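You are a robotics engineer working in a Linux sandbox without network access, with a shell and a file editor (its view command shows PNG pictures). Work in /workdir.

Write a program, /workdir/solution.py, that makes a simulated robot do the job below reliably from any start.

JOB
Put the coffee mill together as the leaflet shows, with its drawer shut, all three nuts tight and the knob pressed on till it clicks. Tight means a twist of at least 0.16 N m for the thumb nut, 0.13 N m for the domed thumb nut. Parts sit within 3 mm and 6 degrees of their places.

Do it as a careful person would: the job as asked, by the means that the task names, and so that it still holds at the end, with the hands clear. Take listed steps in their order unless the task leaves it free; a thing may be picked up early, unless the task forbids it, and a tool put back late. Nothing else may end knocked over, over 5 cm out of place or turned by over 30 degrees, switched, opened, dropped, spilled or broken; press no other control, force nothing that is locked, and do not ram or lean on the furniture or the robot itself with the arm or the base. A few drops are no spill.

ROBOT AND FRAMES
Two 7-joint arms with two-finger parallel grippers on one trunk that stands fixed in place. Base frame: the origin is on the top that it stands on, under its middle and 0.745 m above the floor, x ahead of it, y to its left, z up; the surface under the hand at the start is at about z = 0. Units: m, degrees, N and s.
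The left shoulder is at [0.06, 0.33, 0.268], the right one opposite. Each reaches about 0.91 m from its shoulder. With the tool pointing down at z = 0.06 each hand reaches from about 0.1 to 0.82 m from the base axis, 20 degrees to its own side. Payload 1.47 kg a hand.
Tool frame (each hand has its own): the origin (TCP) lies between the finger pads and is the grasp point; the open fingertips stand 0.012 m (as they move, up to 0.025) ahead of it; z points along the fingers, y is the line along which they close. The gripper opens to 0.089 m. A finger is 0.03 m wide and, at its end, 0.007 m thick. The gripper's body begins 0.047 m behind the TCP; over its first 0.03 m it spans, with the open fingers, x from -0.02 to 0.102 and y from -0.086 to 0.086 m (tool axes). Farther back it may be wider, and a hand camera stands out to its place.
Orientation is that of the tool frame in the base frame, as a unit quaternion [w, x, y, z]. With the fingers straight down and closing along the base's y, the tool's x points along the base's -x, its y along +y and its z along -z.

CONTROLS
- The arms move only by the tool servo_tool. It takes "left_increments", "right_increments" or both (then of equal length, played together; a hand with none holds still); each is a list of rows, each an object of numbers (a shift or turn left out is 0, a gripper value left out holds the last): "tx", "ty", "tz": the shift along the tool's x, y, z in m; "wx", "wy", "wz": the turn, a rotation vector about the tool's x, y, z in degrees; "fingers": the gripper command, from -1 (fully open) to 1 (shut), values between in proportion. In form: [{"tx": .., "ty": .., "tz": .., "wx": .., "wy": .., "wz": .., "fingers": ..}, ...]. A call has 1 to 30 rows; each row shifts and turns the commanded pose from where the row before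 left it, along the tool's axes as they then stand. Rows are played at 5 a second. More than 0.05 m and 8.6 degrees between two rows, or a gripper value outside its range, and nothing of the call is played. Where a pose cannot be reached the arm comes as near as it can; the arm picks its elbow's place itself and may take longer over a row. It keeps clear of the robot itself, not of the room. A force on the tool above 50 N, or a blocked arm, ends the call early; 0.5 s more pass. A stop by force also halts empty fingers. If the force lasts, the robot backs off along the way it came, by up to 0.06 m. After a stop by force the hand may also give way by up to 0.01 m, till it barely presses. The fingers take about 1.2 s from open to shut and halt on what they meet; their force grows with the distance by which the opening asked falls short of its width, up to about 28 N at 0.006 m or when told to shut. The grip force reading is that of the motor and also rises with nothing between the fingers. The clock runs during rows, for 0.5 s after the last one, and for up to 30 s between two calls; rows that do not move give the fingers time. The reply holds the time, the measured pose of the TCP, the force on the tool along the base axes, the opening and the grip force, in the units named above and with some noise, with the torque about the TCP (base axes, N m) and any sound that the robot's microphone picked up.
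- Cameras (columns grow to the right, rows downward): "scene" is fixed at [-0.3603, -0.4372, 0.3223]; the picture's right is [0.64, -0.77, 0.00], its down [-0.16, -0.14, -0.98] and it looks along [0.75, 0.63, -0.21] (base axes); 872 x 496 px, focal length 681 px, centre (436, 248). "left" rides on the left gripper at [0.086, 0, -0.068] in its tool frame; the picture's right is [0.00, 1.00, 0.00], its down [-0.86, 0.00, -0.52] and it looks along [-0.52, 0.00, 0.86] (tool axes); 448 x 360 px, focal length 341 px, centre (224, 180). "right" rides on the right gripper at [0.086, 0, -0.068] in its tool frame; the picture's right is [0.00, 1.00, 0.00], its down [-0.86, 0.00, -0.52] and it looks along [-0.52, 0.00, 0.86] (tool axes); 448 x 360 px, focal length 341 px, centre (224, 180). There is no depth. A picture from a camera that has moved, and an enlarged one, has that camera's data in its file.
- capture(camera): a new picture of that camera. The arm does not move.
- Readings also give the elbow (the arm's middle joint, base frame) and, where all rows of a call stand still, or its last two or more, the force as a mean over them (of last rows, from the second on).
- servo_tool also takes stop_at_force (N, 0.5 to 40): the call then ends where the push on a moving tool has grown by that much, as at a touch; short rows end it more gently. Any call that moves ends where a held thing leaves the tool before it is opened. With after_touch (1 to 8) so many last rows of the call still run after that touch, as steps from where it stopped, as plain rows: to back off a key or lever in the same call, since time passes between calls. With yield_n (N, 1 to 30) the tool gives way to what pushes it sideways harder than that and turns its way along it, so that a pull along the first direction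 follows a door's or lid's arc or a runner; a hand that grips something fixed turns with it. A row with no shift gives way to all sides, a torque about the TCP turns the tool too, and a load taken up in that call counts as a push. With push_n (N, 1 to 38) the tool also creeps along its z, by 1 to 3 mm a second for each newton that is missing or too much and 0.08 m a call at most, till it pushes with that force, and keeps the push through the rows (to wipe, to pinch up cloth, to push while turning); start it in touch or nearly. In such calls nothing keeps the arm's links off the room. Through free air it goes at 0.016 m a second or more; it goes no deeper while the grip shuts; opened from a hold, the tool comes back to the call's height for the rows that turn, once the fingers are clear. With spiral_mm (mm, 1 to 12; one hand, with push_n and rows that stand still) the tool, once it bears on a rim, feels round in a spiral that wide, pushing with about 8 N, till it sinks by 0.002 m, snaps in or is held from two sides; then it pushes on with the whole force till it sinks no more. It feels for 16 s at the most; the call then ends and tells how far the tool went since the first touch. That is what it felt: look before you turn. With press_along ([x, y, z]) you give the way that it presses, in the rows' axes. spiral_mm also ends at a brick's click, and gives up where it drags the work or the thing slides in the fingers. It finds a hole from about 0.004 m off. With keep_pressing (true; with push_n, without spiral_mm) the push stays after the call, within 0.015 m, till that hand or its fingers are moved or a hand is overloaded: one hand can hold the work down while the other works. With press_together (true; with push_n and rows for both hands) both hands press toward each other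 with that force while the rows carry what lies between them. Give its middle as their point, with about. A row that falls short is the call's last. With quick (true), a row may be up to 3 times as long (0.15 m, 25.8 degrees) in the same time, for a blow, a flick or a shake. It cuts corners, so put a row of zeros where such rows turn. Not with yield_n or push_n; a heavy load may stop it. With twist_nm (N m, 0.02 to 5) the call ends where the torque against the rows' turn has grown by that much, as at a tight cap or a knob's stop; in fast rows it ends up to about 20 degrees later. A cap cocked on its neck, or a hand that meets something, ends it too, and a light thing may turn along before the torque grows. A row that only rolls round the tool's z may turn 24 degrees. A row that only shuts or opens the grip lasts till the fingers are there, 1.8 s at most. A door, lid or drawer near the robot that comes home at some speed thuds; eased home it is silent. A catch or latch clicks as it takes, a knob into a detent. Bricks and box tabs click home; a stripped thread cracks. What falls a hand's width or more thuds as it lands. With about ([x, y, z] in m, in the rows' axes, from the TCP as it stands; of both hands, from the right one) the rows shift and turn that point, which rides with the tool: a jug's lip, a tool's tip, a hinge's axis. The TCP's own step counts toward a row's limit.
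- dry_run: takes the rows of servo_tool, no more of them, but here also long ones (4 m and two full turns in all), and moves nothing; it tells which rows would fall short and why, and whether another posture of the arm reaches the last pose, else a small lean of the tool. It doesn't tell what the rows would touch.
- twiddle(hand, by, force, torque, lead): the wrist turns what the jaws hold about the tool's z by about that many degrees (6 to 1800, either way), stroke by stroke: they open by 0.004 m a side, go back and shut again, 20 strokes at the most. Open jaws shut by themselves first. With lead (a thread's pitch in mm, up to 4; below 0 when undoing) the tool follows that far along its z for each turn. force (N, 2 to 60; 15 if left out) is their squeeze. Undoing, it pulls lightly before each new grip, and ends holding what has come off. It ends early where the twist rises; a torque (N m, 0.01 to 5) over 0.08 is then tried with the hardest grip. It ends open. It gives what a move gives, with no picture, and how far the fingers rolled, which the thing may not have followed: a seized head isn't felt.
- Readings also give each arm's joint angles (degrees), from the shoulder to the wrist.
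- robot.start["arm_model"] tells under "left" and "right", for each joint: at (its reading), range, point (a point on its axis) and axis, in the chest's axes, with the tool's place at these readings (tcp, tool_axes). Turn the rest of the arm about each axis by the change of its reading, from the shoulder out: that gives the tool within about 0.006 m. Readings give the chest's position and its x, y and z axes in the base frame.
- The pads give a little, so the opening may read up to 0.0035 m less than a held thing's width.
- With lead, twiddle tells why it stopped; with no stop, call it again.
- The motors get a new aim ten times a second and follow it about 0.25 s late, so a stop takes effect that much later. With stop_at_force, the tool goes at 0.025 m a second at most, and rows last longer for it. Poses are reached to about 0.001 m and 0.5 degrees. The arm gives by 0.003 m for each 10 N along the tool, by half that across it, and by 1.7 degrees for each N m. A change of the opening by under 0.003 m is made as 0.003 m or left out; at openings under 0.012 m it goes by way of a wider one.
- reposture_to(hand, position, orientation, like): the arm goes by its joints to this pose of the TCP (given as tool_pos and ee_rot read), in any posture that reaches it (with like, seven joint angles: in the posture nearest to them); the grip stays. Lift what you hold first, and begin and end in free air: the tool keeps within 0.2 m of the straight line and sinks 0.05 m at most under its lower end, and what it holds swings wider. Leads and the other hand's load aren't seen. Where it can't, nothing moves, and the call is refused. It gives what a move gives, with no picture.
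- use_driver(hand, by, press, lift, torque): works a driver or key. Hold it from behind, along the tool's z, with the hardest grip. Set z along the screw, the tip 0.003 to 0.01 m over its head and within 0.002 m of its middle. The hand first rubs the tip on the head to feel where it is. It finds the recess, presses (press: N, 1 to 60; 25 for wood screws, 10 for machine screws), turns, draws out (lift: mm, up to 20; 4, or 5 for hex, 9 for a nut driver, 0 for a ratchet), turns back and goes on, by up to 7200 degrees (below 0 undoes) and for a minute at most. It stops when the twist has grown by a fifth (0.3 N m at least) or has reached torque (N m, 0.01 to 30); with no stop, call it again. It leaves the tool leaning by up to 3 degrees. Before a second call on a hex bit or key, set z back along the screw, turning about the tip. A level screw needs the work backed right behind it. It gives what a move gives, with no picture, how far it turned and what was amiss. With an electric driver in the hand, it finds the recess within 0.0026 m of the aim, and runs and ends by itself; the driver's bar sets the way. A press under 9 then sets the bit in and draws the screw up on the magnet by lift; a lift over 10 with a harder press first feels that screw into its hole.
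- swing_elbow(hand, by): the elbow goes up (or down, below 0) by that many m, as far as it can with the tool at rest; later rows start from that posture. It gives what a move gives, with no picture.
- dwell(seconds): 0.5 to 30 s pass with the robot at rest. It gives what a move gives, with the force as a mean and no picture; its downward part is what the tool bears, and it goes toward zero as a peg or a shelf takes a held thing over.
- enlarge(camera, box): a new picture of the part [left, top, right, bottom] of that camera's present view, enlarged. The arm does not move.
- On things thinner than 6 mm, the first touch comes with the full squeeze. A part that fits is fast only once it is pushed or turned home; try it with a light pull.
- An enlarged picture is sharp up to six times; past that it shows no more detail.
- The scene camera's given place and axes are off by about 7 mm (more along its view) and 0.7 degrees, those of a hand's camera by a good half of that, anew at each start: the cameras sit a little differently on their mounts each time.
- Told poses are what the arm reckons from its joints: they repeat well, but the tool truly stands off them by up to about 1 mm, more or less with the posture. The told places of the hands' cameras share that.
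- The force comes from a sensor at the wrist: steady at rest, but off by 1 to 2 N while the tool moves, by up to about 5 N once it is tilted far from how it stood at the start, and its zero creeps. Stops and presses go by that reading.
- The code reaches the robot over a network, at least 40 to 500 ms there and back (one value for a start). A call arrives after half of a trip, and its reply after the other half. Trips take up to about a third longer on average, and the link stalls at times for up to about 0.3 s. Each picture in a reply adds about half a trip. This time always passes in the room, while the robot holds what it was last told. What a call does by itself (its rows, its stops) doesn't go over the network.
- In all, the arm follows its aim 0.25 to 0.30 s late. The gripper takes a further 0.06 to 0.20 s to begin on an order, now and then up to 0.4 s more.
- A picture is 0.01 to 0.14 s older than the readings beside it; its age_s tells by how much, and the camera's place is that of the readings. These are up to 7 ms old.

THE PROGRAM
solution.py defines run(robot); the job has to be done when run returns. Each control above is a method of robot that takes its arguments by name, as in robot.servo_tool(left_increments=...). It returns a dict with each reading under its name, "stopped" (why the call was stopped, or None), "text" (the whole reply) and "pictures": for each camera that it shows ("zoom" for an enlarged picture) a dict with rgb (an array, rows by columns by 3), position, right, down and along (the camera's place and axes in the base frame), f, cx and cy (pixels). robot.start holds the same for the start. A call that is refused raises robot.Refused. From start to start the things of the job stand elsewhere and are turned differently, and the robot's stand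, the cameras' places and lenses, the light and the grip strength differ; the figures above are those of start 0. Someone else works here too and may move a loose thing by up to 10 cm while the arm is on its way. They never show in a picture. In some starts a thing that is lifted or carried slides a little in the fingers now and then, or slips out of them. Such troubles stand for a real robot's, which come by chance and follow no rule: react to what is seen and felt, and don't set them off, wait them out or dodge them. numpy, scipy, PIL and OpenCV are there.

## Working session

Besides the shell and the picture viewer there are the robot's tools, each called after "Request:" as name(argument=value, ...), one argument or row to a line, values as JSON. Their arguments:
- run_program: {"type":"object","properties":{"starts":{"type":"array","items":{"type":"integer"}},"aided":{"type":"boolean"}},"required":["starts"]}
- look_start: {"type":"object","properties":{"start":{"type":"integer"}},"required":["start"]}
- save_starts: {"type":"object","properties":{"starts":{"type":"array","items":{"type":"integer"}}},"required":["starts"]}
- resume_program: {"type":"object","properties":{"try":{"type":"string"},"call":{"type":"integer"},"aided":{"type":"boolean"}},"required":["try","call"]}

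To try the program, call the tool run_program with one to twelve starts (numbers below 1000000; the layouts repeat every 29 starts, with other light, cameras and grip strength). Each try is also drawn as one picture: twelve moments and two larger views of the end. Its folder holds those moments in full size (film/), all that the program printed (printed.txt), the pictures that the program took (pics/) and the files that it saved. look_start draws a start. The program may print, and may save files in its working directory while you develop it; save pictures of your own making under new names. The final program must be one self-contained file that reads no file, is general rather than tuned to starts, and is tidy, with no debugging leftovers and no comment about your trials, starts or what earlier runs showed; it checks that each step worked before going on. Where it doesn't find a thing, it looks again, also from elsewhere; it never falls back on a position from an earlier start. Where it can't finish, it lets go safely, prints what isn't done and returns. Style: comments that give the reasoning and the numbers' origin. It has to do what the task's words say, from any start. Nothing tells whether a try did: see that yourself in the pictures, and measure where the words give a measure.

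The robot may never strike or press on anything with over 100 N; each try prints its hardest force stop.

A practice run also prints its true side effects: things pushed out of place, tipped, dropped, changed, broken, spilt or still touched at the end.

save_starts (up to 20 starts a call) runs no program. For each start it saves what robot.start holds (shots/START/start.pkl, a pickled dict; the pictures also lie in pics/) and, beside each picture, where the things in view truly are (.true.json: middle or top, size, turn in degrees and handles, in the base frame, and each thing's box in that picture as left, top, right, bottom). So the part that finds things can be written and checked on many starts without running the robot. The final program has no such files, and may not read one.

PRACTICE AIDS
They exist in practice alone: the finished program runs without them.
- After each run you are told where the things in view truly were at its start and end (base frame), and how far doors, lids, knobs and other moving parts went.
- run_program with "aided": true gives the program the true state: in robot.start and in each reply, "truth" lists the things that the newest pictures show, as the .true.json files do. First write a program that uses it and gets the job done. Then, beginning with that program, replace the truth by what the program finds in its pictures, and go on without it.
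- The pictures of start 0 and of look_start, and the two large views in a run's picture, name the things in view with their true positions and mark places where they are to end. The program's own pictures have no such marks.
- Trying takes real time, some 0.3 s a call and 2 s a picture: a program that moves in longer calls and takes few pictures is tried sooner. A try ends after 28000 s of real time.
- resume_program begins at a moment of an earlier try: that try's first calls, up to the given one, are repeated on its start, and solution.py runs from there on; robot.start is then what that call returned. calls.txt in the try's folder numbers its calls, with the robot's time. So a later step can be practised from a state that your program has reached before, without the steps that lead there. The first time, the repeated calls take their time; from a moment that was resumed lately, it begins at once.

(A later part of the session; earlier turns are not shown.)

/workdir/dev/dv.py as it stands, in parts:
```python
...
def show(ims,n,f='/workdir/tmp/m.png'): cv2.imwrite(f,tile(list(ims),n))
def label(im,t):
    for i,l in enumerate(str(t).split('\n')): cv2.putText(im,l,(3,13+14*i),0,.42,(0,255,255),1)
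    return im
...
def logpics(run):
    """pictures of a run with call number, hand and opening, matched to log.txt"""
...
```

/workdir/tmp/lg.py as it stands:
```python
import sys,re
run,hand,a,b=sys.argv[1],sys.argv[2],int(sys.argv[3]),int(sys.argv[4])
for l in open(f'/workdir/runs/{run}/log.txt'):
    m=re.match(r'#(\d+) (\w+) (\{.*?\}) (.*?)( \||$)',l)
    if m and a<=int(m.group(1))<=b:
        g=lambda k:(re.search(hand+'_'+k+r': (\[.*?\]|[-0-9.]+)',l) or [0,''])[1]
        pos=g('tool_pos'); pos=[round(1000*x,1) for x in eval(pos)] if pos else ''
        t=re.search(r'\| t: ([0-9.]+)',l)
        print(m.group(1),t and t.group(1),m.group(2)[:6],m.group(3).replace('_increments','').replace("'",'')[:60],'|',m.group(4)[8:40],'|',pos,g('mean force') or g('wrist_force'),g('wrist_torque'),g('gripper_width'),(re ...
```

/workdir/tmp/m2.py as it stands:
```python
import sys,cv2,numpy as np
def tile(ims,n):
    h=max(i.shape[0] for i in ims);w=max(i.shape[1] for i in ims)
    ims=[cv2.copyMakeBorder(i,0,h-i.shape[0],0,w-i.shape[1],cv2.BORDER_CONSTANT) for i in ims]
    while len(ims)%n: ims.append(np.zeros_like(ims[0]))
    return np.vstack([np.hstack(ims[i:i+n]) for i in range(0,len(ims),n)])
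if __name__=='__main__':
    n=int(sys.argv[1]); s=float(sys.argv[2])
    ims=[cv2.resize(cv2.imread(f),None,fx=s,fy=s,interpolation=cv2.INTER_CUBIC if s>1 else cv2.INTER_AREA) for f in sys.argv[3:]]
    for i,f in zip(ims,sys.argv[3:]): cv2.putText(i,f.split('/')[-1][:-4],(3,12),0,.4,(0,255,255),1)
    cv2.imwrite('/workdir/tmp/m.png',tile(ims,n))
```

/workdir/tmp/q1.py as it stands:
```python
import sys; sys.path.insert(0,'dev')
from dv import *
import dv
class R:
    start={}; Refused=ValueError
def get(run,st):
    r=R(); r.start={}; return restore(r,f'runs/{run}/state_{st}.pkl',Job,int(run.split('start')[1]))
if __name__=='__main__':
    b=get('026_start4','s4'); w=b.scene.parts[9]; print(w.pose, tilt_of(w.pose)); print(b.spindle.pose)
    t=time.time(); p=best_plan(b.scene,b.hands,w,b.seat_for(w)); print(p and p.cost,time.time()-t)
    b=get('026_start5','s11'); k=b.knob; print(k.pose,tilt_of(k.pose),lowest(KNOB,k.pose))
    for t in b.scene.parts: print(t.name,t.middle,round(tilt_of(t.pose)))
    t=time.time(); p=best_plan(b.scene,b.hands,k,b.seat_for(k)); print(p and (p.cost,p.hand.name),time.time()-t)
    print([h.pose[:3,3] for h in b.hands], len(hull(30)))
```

```bash
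cd /workdir; python3 tmp/lg.py 030_start38 left 750 765 | cut -c1-200; grep "^#75[49] " runs/030_start38/log.txt | sed 's/.*chest axes[^|]*|//' | cut -c1-500; grep -A32 "^#344 gripped" runs/030_start29/printed.txt | grep -v "felt" | cut -c1-120;  grep -A12 "^#181 gripped" runs/030_start29/printed.txt | cut -c1-120; R=runs/030_start29; python3 tmp/m2.py 4 .9 $R/v114.jpg $R/v115.jpg $R/v116.jpg $R/v121.jpg $R/v123.jpg $R/v125.jpg $R/v127.jpg $R/v131.jpg $R/v16.jpg $R/v17.jpg $R/v18.jpg $R/v22.jpg
```

```text
750 1106.4 servo_ {left: 5 rows} | None | [346.6, 33.2, 209.1] [0.24, -0.28, -0.18] [0.03, -0.04, 0.01] 0.0358 
751 1108.0 servo_ {left: 3 rows} | None | [347.7, 35.8, 209.0] [0.07, -0.32, -0.16] [0.06, -0.01, 0.01] 0.0358 
752 1110.7 servo_ {left: 10 rows, stop_at_force: 5.0} | None | [347.7, 34.2, 164.7] [-0.3, -0.4, -0.3] [0.07, -0.05, 0.01] 0.0358 
753 1112.0 servo_ {left: 3 rows, stop_at_force: 7.0} | None | [347.8, 35.2, 163.7] [0.01, -0.32, -0.1] [0.05, 0.0, 0.01] 0.0358 
754 1159.9 twiddl {hand: left, by: 720.0, lead: 1.0, torque: 0.05} | None | [347.3, 34.6, 161.5] [0.15, -0.39, -0.25] [0.07, 0.01, 0.01] 0.0355 
755 1166.4 servo_ {left: 25 rows, stop_at_force: 7.0} | None | [347.1, 35.1, 162.0] [0.1, -0.3, -0.1] [0.06, 0.01, 0.01] 0.0355 
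756 1167.3 servo_ {left: 3 rows, stop_at_force: 7.0} | None | [346.5, 35.8, 161.9] [0.0, -0.4, -0.3] [0.07, -0.01, 0.01] 0.0355 
757 1168.2 servo_ {left: 3 rows, stop_at_force: 7.0} | None | [344.8, 35.4, 162.3] [0.6, 0.5, 0.0] [-0.06, 0.08, 0.02] 0.0355 
758 1169.2 servo_ {left: 3 rows, stop_at_force: 7.0} | None | [343.2, 34.9, 163.0] [0.0, -0.4, -0.3] [0.07, -0.01, 0.01] 0.0355 
759 1233.1 twiddl {hand: left, by: 720.0, lead: 1.0, torque: 0.05} | None | [347.5, 34.4, 164.2] [0.05, -0.44, -0.28] [0.07, 0.0, 0.01] 0.0352 
760 1238.7 servo_ {left: 24 rows, stop_at_force: 7.0} | None | [347.7, 34.5, 164.0] [-0.01, -0.49, -0.23] [0.09, 0.0, 0.01] 0.0352 
761 1240.0 servo_ {left: 3 rows, stop_at_force: 7.0} | None | [347.6, 34.4, 164.0] [0.06, -0.4, -0.23] [0.07, 0.0, 0.01] 0.0352 
762 1241.4 servo_ {left: 3 rows, stop_at_force: 7.0} | None | [348.3, 35.2, 165.0] [-0.2, -0.52, -0.17] [0.09, -0.05, 0.01] 0.0352 
763 1242.7 servo_ {left: 3 rows, stop_at_force: 7.0} | None | [346.7, 34.8, 163.9] [0.08, -0.49, -0.12] [0.08, 0.01, 0.0] 0.0352 
764 1290.1 twiddl {hand: left, by: 720.0, lead: 1.0, torque: 0.05} | None | [347.2, 34.5, 162.4] [0.06, -0.24, 0.07] [0.07, 0.0, 0.01] 0.0355 
765 1292.1 servo_ {left: 6 rows} | None | [347.0, 34.4, 207.6] [-0.03, -0.11, 0.0] [0.05, 0.0, 0.01] 0.0355 
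 fingers rolled: 720.0 | strokes: 5
 fingers rolled: 720.0 | strokes: 6
#344 gripped False 9.9 9.8 [ 0.1  1.5 -0.2] 
#345 in hand 0.62 [ 0.3 -0.3  0.2] [0.3 0.4 0.7] [v16]
#352 in hand 0.69 [-0.   0.  -0.6] [-0.   0.1 -0. ] [v17]
#362 case 0.8 [-0.3  0.2  1.1] -0.14 [v18]
#362 base case 0.82 [-0.1 -0.   0.2] 0.0 [v19]
#363 in hand 0.58 [-0.7  0.  -0.6] [-0.  -0.  -0.2] [v20]
#369 in hand 0.55 [-0.6  0.  -0.5] [-0.  -0.4 -0.1] [v21]
#373 fed True [0.5 0.1 3.3] 
#375 in hand 0.65 [-0.8 -0.  -0.4] [-0.   1.3 -0.3] [v22]
#402 in hand 0.52 [-0.6 -0.  -0.2] [-0.   0.9 -0.1] [v23]
#403 in hand 0.6 [-6.  -0.   4.2] [ 0.   0.8 -0. ] [v24]
Trying again, as the spindle doesn't go on.
#404 to seat spindle 4.3 tilt 60 
#407 in hand 0.5 [-0.4 -0.  -0.3] [-0.   0.9 -0.1] [v25]
#408 in hand 0.53 [-7.7  0.   5.7] [0.  0.8 0.1] [v26]
#420 case 0.76 [ 0.2  0.1 -0.2] -0.1 [v27]
#420 base case 0.78 [ 0.  -0.   0.1] 0.0 [v28]
#421 in hand 0.55 [ 0.1 -0.  -0.2] [ 0.  -0.2  0.1] [v29]
#427 in hand 0.53 [ 0.1  0.  -0.1] [0. 0. 0.] [v30]
#432 fed False [ 0.  -0.1 -5. ] 
#444 case 0.79 [-0.  -0.1  0.2] 0.1 [v31]
#444 inspect spindle 0.69 [-0.1 -0.3  0.2] 0.0 [('case', [367, 184, 71], -86.0), ('spindle', [375, 184, 109], 43.0)] [v3
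=== saved s1 at call 445  t=664.6 cpu=68
real 903 MB 415
#445 to seat burr ring 3.2 tilt 30 
#445 plan burr ring left 3.2 tilt 30 grip [-0.4  0.  42.7] 14 
#458 before pick 0.87 [ 0.3 -0.4  0.9] 0.0 [v33]
#181 gripped False 56.1 56 [-0.2 -0.3  0.1] 
#182 in hand 0.59 [-0.3 -0.  -0.1] [-0.2  0.2  0.3] [v2]
#188 in hand 0.68 [ 0.3  0.  -0.1] [ 0.  -0.2  0. ] [v3]
#198 case 0.19 [0. 0. 0.] -0.0 [v4]
#203 case 0.0 [0. 0. 0.] -0.0 [v5]
Trying again, as the case has moved.
#243 to seat drawer 3.0 tilt 15 
#247 in hand 0.44 [0.  0.  0.4] [-0.  -0.8  0.1] [v6]
#248 in hand 0.61 [2.8 0.  0.5] [ 0.1 -4.3  0. ] [v7]
#262 case 0.58 [ 0.3 -0.9 -0.1] -0.16 [v8]
#262 base case 0.85 [-0. -0. -0.] -0.0 [v9]
#263 in hand 0.53 [-0.2  0.   0.2] [-0.   0.1 -0. ] [v10]
#267 plinth [-0.6  0.2 -1.7] [-0.3 -0.2  0.2] 
```

View /workdir/tmp/m.png

```text
read_image /workdir/tmp/m.png failed: ret.returncode=1, ret.stderr=b'convert: the picture is 4840x972 pixels; each side may be at most 4096\n'
```

```bash
cd /workdir; R=runs/030_start29; python3 tmp/m2.py 4 .9 $R/v114.jpg $R/v115.jpg $R/v116.jpg $R/v121.jpg $R/v123.jpg $R/v125.jpg $R/v127.jpg $R/v131.jpg $R/v3.jpg $R/v6.jpg $R/v7.jpg $R/v24.jpg; cp tmp/m.png tmp/m1.png;  python3 tmp/m2.py 1 .9 $R/v4.jpg $R/v5.jpg runs/030_start31/v4.jpg
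```

```text
(no output)
```

View /workdir/tmp/m1.png

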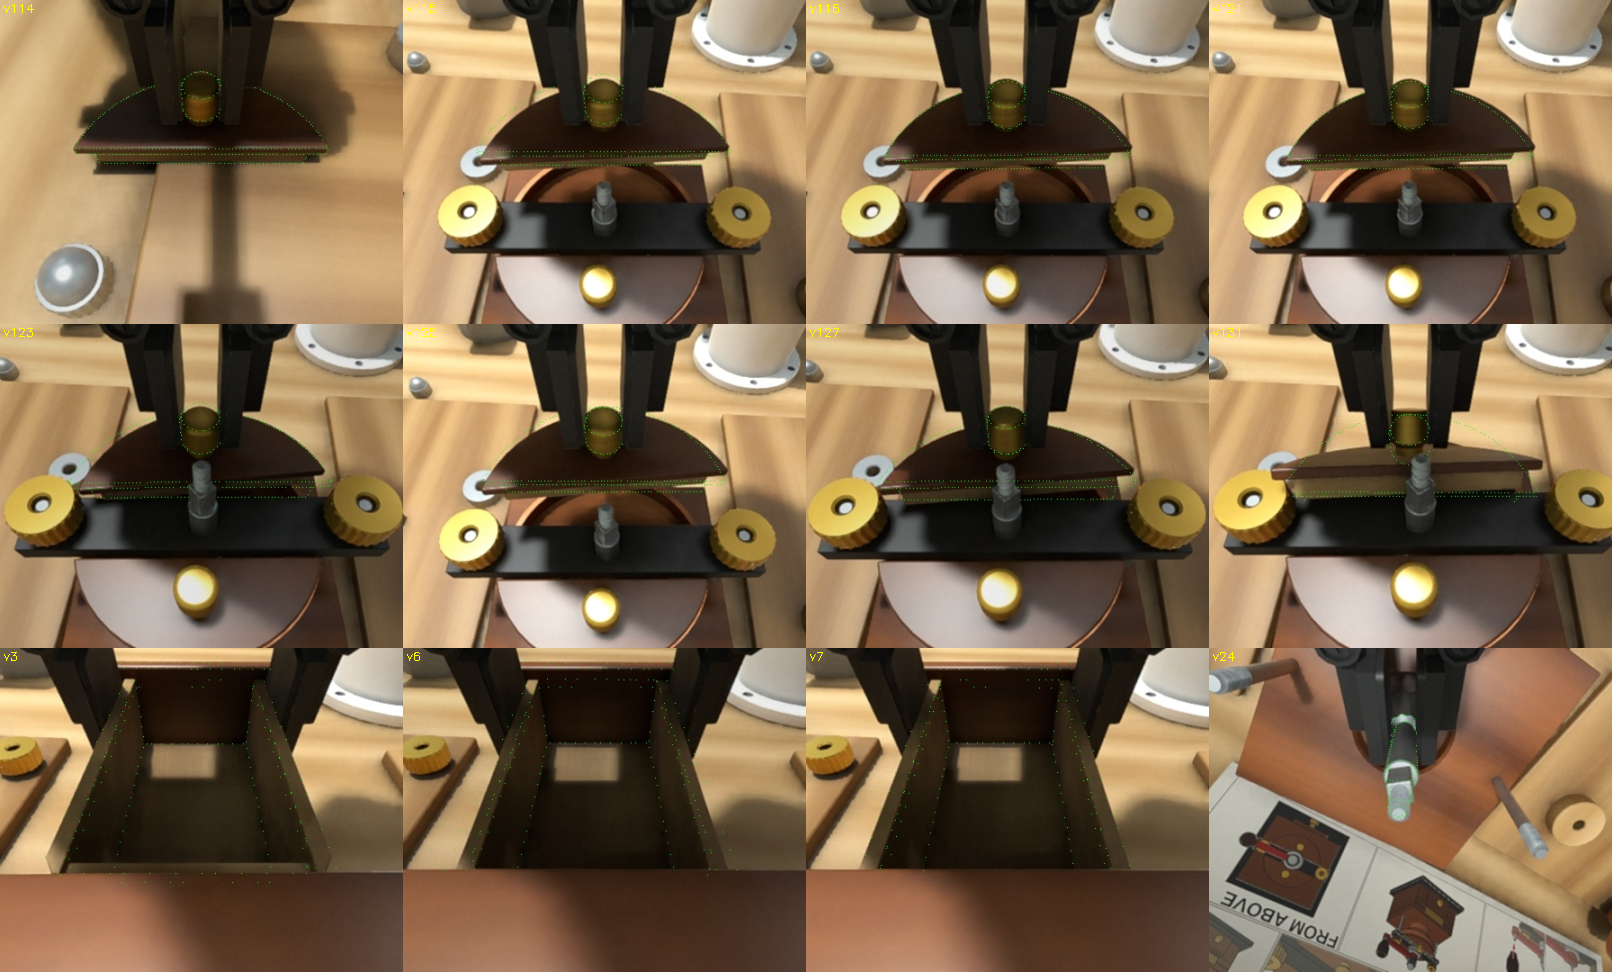

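View /workdir/tmp/m.png

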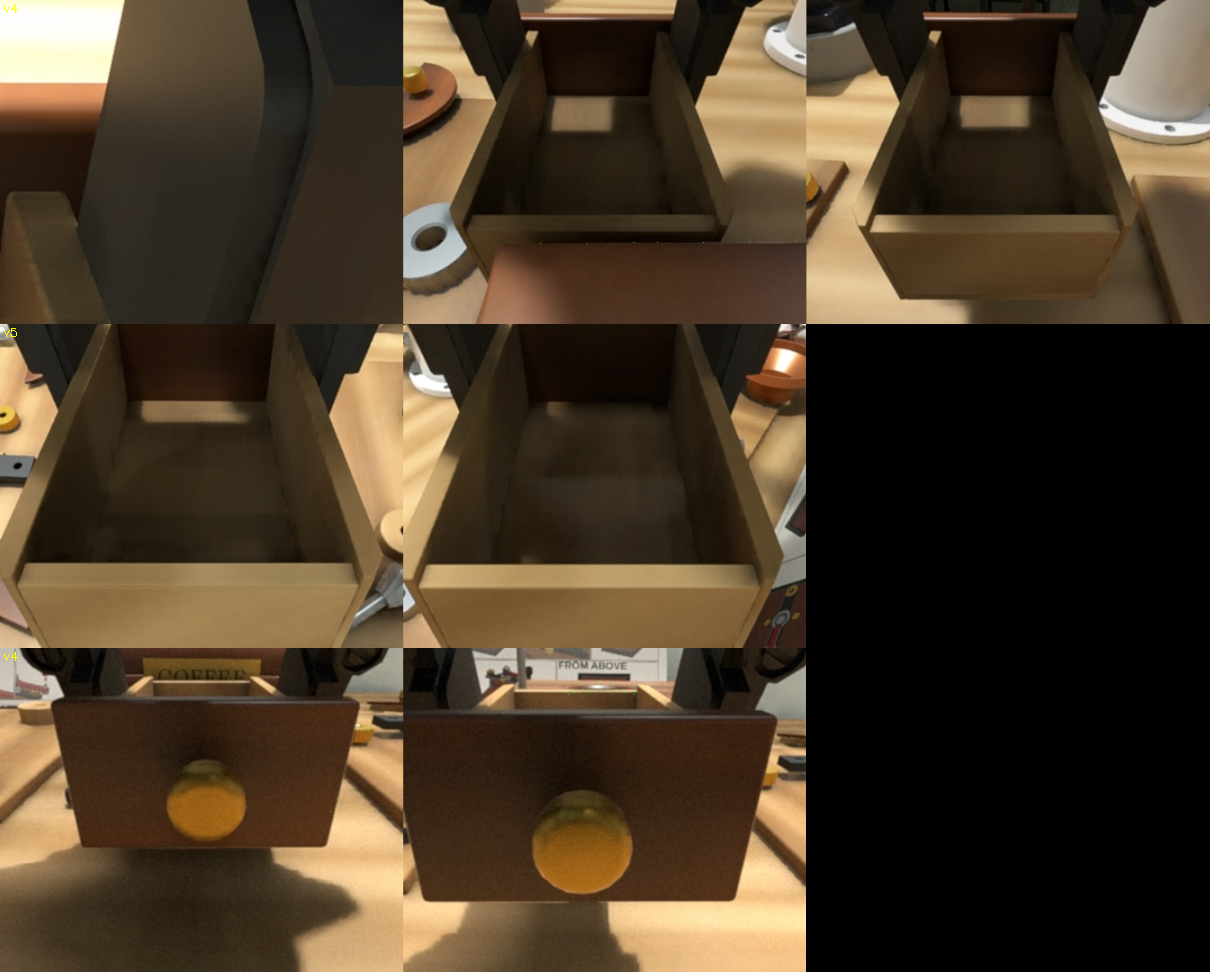

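```bash
cd /workdir; cat > tmp/q7.py <<'E'
import sys; sys.path.insert(0,'tmp')
from q1 import *
ims=[]
for run,calls in (('030_start32',range(774,783)),('030_start29',[1054,1154,1097]),('030_start32',range(340,349))):
    L=logpics(run)
    for n in calls:
        if n in L:
            im=cv2.imread(L[n][0]); im=np.clip(255*(im/255.)**.55,0,255).astype(np.uint8)[::-1,::-1]
            ims.append(label(cv2.resize(im,None,fx=1.3,fy=1.3,interpolation=cv2.INTER_CUBIC),n))
show(ims,3)
E
python3 tmp/q7.py; grep -n "LID\|lid" tmp/parts2.py | head
```

```text
14:def lid(p):
34:lid=(lid,dict(r=47,z1=6.5,z2=10.5,r2=42,c2=12.5,nr=5,z3=14,kr=7,h=27,kx=27.5),shift(421,-68,10),PA['lid'][:2]+PA['lid'][4:],[]),
```

View /workdir/tmp/m.png

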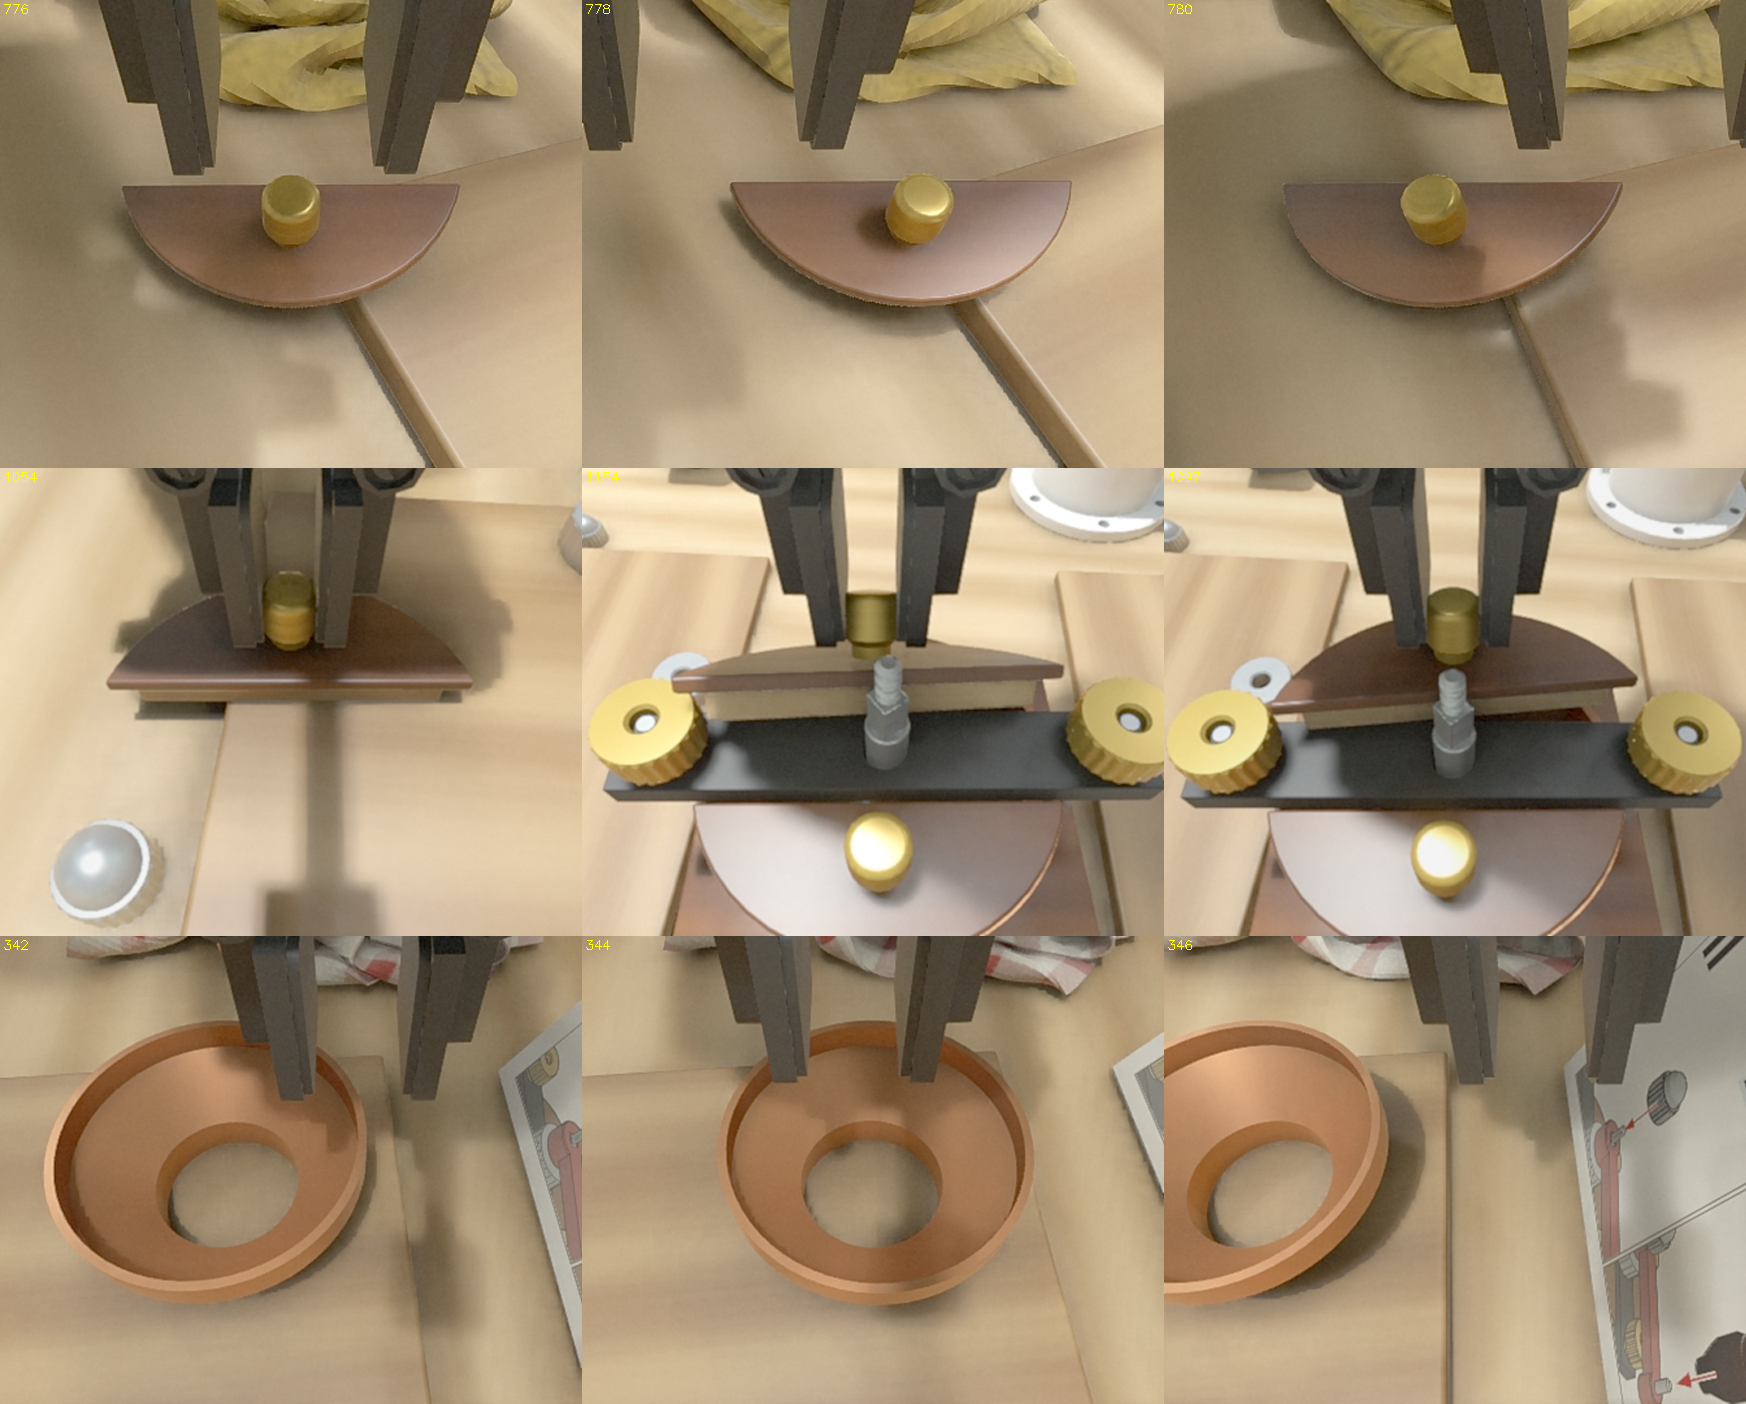

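```bash
cd /workdir; sed -n 1,280p src/c_vision.py | grep -n "^def \|^class " ; sed -n '/^def match/,/^def scan/p' src/c_vision.py; sed -n '/^def recognise/,/^class /p' src/e_find.py; sed -n '/^def settle/,/^def recognise/p' src/e_find.py
```

```text
18:def log_colour(rgb):
23:def wood_colour(pictures):
28:def told_pose(told):
34:class Picture:
115:def sample(image, pixels):
122:def outline(shape, pose, picture, most, blockers=()):
132:def match(shape, pose, picture, reach, most=400, blockers=()):
160:def solve(rows, offsets, weights, prior, pull, tolerance):
169:def motion_rows(points, directions, about):
174:def fit(shape, pose, pictures, reaches=(3, 2, 1.2, 0.8, 0.6), slack=None, blockers=(), axes=np.eye(3)):
196:def agreement(shape, pose, pictures, blockers=(), within=0.4):
207:def scan(shape, pose, shifts, pictures, within, blockers=(), most=60):
230:def rough_mount(tips):
243:def calibrate(mount, case, of_case, tips):
268:def colour_match(shape, pose, pictures, blockers=()):
def match(shape, pose, picture, reach, most=400, blockers=()):
    """Looks across each of the shape's edges for an edge in the picture, up to `reach` mm away.

    Gives the points, the direction in space in which each was sought, how far off the picture's
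    edge lies (mm) and how clear it is (0 to 1).
    """
    points, pixels, normal = outline(shape, pose, picture, most, blockers)
    if len(points) < 5:
        return np.zeros((0, 3)), np.zeros((0, 3)), np.zeros(0), np.zeros(0)
    scale = picture.f / ((points - picture.eye) @ picture.pose[:3, 2])
    span = max(reach * np.median(scale), 2.5)
    steps = np.arange(-np.ceil(span) - 1, np.ceil(span) + 1.1, 0.5)
    line = pixels[:, None] + steps[:, None] * normal[:, None]
    side = normal[:, None, ::-1] * [1.5, -1.5]
    field = sum(sample(picture.edge_field(), line + k * side) for k in (-1, 0, 1)) / 3
    u, v = normal.T[:, :, None]
    strength = np.sqrt(np.maximum(field[..., 0] * (u * u - v * v) + field[..., 1] * 2 * u * v, 0))
    before, here, after = strength[:, :-2], strength[:, 1:-1], strength[:, 2:]
    clear = here ** 2 / (here ** 2 + picture.FAINT ** 2) * ((here >= before) & (here > after))
    merit = clear * here ** 0.3 * np.exp(-(steps[1:-1] / span) ** 2)
    best = np.arange(len(points)), merit.argmax(1)
    bend = np.minimum(before[best] - 2 * here[best] + after[best], -1e-9)
    offset = steps[1:-1][best[1]] + 0.25 * np.clip((before[best] - after[best]) / bend, -2, 2)
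    axes = picture.pose[:3, :3]
    slant = ((pixels - picture.centre) * normal).sum(1) / picture.f
    return points, normal @ axes[:, :2].T - np.outer(slant, axes[:, 2]), offset / scale, clear[best]


def solve(rows, offsets, weights, prior, pull, tolerance):
    """Least squares in which offsets well beyond `tolerance` lose their say."""
    step = np.zeros(rows.shape[1])
    for k in (2.0, 1.4, 1.0, 1.0):
        w = weights / (1 + ((offsets - rows @ step) / (k * tolerance)) ** 2) ** 2
        step = np.linalg.solve(rows.T @ (rows * w[:, None]) + prior, rows.T @ (w * offsets) + pull)
    return step


def motion_rows(points, directions, about):
    """How far each point moves along its direction per mm of shift and per degree of turn."""
    return np.hstack([directions, np.radians(np.cross(points - about, directions))])


def fit(shape, pose, pictures, reaches=(3, 2, 1.2, 0.8, 0.6), slack=None, blockers=(), axes=np.eye(3)):
    """Moves the shape till its edges lie on the pictures' edges.

    `slack` says how far (mm and degrees, in `axes`) it may be expected to lie from the given pose.
    """
    first = pose
    scaled = np.kron(np.eye(2), axes) / np.array(slack or (10, 10, 10, 20, 20, 20), float)
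    prior = scaled @ scaled.T
    for reach in reaches:
        middle = apply(pose, shape.middle)
        found = [match(shape, pose, p, reach, 300, blockers) for p in pictures]
        points, directions, offsets, clear = map(np.concatenate, zip(*found))
        if len(points) < 10:
            break
        back = np.r_[apply(first, shape.middle) - middle, rotvec(first @ inv(pose))]
        # Neighbouring points err alike, so each counts as a measurement good to twice the reach.
        step = solve(motion_rows(points, directions, middle), offsets, clear / (2 * reach) ** 2,
                     prior, prior @ back, 0.4 * reach)
        pose = shift(step[:3]) @ spun(pose, middle, step[3:])
    return pose


def agreement(shape, pose, pictures, blockers=(), within=0.4):
    """The share of the shape's edges that the pictures bear out."""
    marks = []
    for picture in pictures:
        _, _, offsets, clear = match(shape, pose, picture, 1.5 * within, 300, blockers)
        limit = max(within, 1.0 / picture.scale(apply(pose, shape.middle)))
        marks.append(clear * np.exp(-0.5 * (offsets / limit) ** 2))
    marks = np.concatenate(marks)
    return float(marks.sum() / max(len(marks), 30))


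def scan(shape, pose, shifts, pictures, within, blockers=(), most=60):
def recognise(shape, spot, pictures, tilts, blockers, heights=(0, 19)):
    """The belief in the shape's best pose near that spot, and that pose."""
    if not pictures:
        return 0.0, None
    reach = 15 if shape.radius < 50 else 22
    sure, pose = settle(shape, guesses(shape, spot, pictures, tilts, blockers, reach, heights), pictures, blockers)
    pose = levelled(shape, pose, pictures, blockers) if sure > 0.4 else pose
    if shape in (RING, BRIDGE, WHEEL):
        # Their outlines are the same either way up, and only for the ring does it matter.
        over = shift(shape.middle) @ turn(X, 180) @ shift(-shape.middle)
        pose = pose @ over if tilt_of(pose) > 90 else pose
        pose = pose @ over if shape is RING and ribs_up(pose, pictures) else pose
    return (sure if overlap(shape, pose, blockers) < 4 else 0.0), pose


def footprint(shape, pose, margin):
    """The cells of the table that a thing covers."""
    cells = np.rint((apply(pose, shape.skin)[:, :2] - CELLS[0, 0, :2]) / GRID).astype(int)
    cells = cells[((cells >= 0) & (cells < CELLS.shape[:2])).all(1)]
    free = np.ones(CELLS.shape[:2], np.uint8)
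    free[tuple(cells.T)] = 0
    return cv2.distanceTransform(free, cv2.DIST_L2, 3) <= margin / GRID


class Thing:
def settle(shape, poses, pictures, blockers, slack=None):
    """Fits the shape from each of the poses, and gives the best belief with its pose."""
    reaches = (5, 3.5, 2.5, 2, 1.5, 1.2, 0.8, 0.6)[0 if shape.radius > 40 else 2:]
    fitted = [fit(shape, pose, pictures, reaches, slack, blockers) for pose in poses]
    return max(((belief(shape, pose, pictures, blockers), pose) for pose in fitted), key=lambda f: f[0])


FLAT = (10, 10, 1, 0.2, 0.2, 10)  # slack for what stands flat on the table


def find_flat(shape, pictures, blockers, spins, count):
    """For big things that colour doesn't give away: poses from a scan of the whole table, the best first."""
    shifts = lattice(11, *((a - 360, b - 360) for a, b in TABLE), (0, 0))
    poses = [shift(360, 360) @ turn(Z, spin) for spin in spins]
    merit = np.array([scan(shape, pose, shifts, pictures, 7, most=50) for pose in poses])
    found = []
    for _ in range(count):
        turned, moved = np.unravel_index(merit.argmax(), merit.shape)
        alike = np.abs(wrap(np.subtract(spins, spins[turned]), 180)) < 40
        merit[np.ix_(alike, norm(shifts - shifts[moved], axis=1) < 100)] = -1
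        pose = fit(shape, shift(shifts[moved]) @ poses[turned], pictures, (9, 6, 4), FLAT, blockers)
        # Long edges fit anywhere along their length, so it is slid both ways till the others fit too.
        for axis in (0, 1, 0):
            slides = np.outer(np.arange(-180, 181, 3), pose[:3, axis])
            pose = shift(slides[scan(shape, pose, slides, pictures, 3, blockers, 200).argmax()]) @ pose
        pose = fit(shape, pose, pictures, (5, 3, 2, 1.5), FLAT, blockers)
        found.append((agreement(shape, pose, pictures, blockers, 1.0), pose))
    return sorted(found, key=lambda f: -f[0])


def overlap(shape, pose, solids):
    """How deep the shape would reach into other things."""
    points = apply(pose, shape.skin)
    return -min((other.distance(apply(inv(at), points)).min() for other, at in solids), default=0.0)


def ribs_up(ring, pictures):
    """Whether the ribs inside the burr ring, which belong in its lower half, are in the upper one."""
    t = np.radians(np.arange(0, 360, 1.5))
    ripples = []
    for z in (8, 20):
        points, steps = apply(ring, np.c_[18.6 * np.cos(t), 18.6 * np.sin(t), np.full(len(t), z)]), [0.0]
        for picture in pictures:
            seen = picture.shows(points, [(RING, ring)])
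            grey = sample(log_colour(picture.rgb)[..., 0], picture.project(points)[None])[0]
            steps += list(np.abs(grey - (np.roll(grey, 4) + np.roll(grey, -4)) / 2)[seen])
        ripples.append(np.median(steps))
    return ripples[1] > 1.5 * ripples[0]


def levelled(shape, pose, pictures, blockers):
    """The pose with the part's axis plumb or level, as it is on a flat top, if the pictures allow for that."""
    axis, tilt = pose[:3, 2], tilt_of(pose)
    if not shape.period and shape.radius < 30 and abs(tilt - 90) < 25:
        # Seen from the side, the outline of a short round part hardly shows which end is nearer.
        to = unit(axis * [1, 1, 0])
    elif min(tilt, 180 - tilt) < max(1.2, 80 / shape.radius):
        to = Z * np.sign(axis[2])
    else:
        return pose
    level = spun(pose, apply(pose, shape.middle), swing(axis, to))
    level = fit(shape, level, pictures, (1.2, 0.8, 0.6, 0.5), (5, 5, 5, 0.01, 0.01, 10), blockers)
    loss = agreement(shape, pose, pictures, blockers) - agreement(shape, level, pictures, blockers)
    return level if loss < 0.06 else pose


def recognise(shape, spot, pictures, tilts, blockers, heights=(0, 19)):
```

```bash
cd /workdir; ls; wc -l src/*.py
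```

```text
dev
pics
runs
shots
solution.py
src
start0
tmp
   267 src/a_geom.py
   121 src/b_parts.py
   280 src/c_vision.py
   272 src/d_hand.py
   320 src/e_find.py
   210 src/f_grip.py
   487 src/g_work.py
   535 src/h_job.py
  2492 total
```

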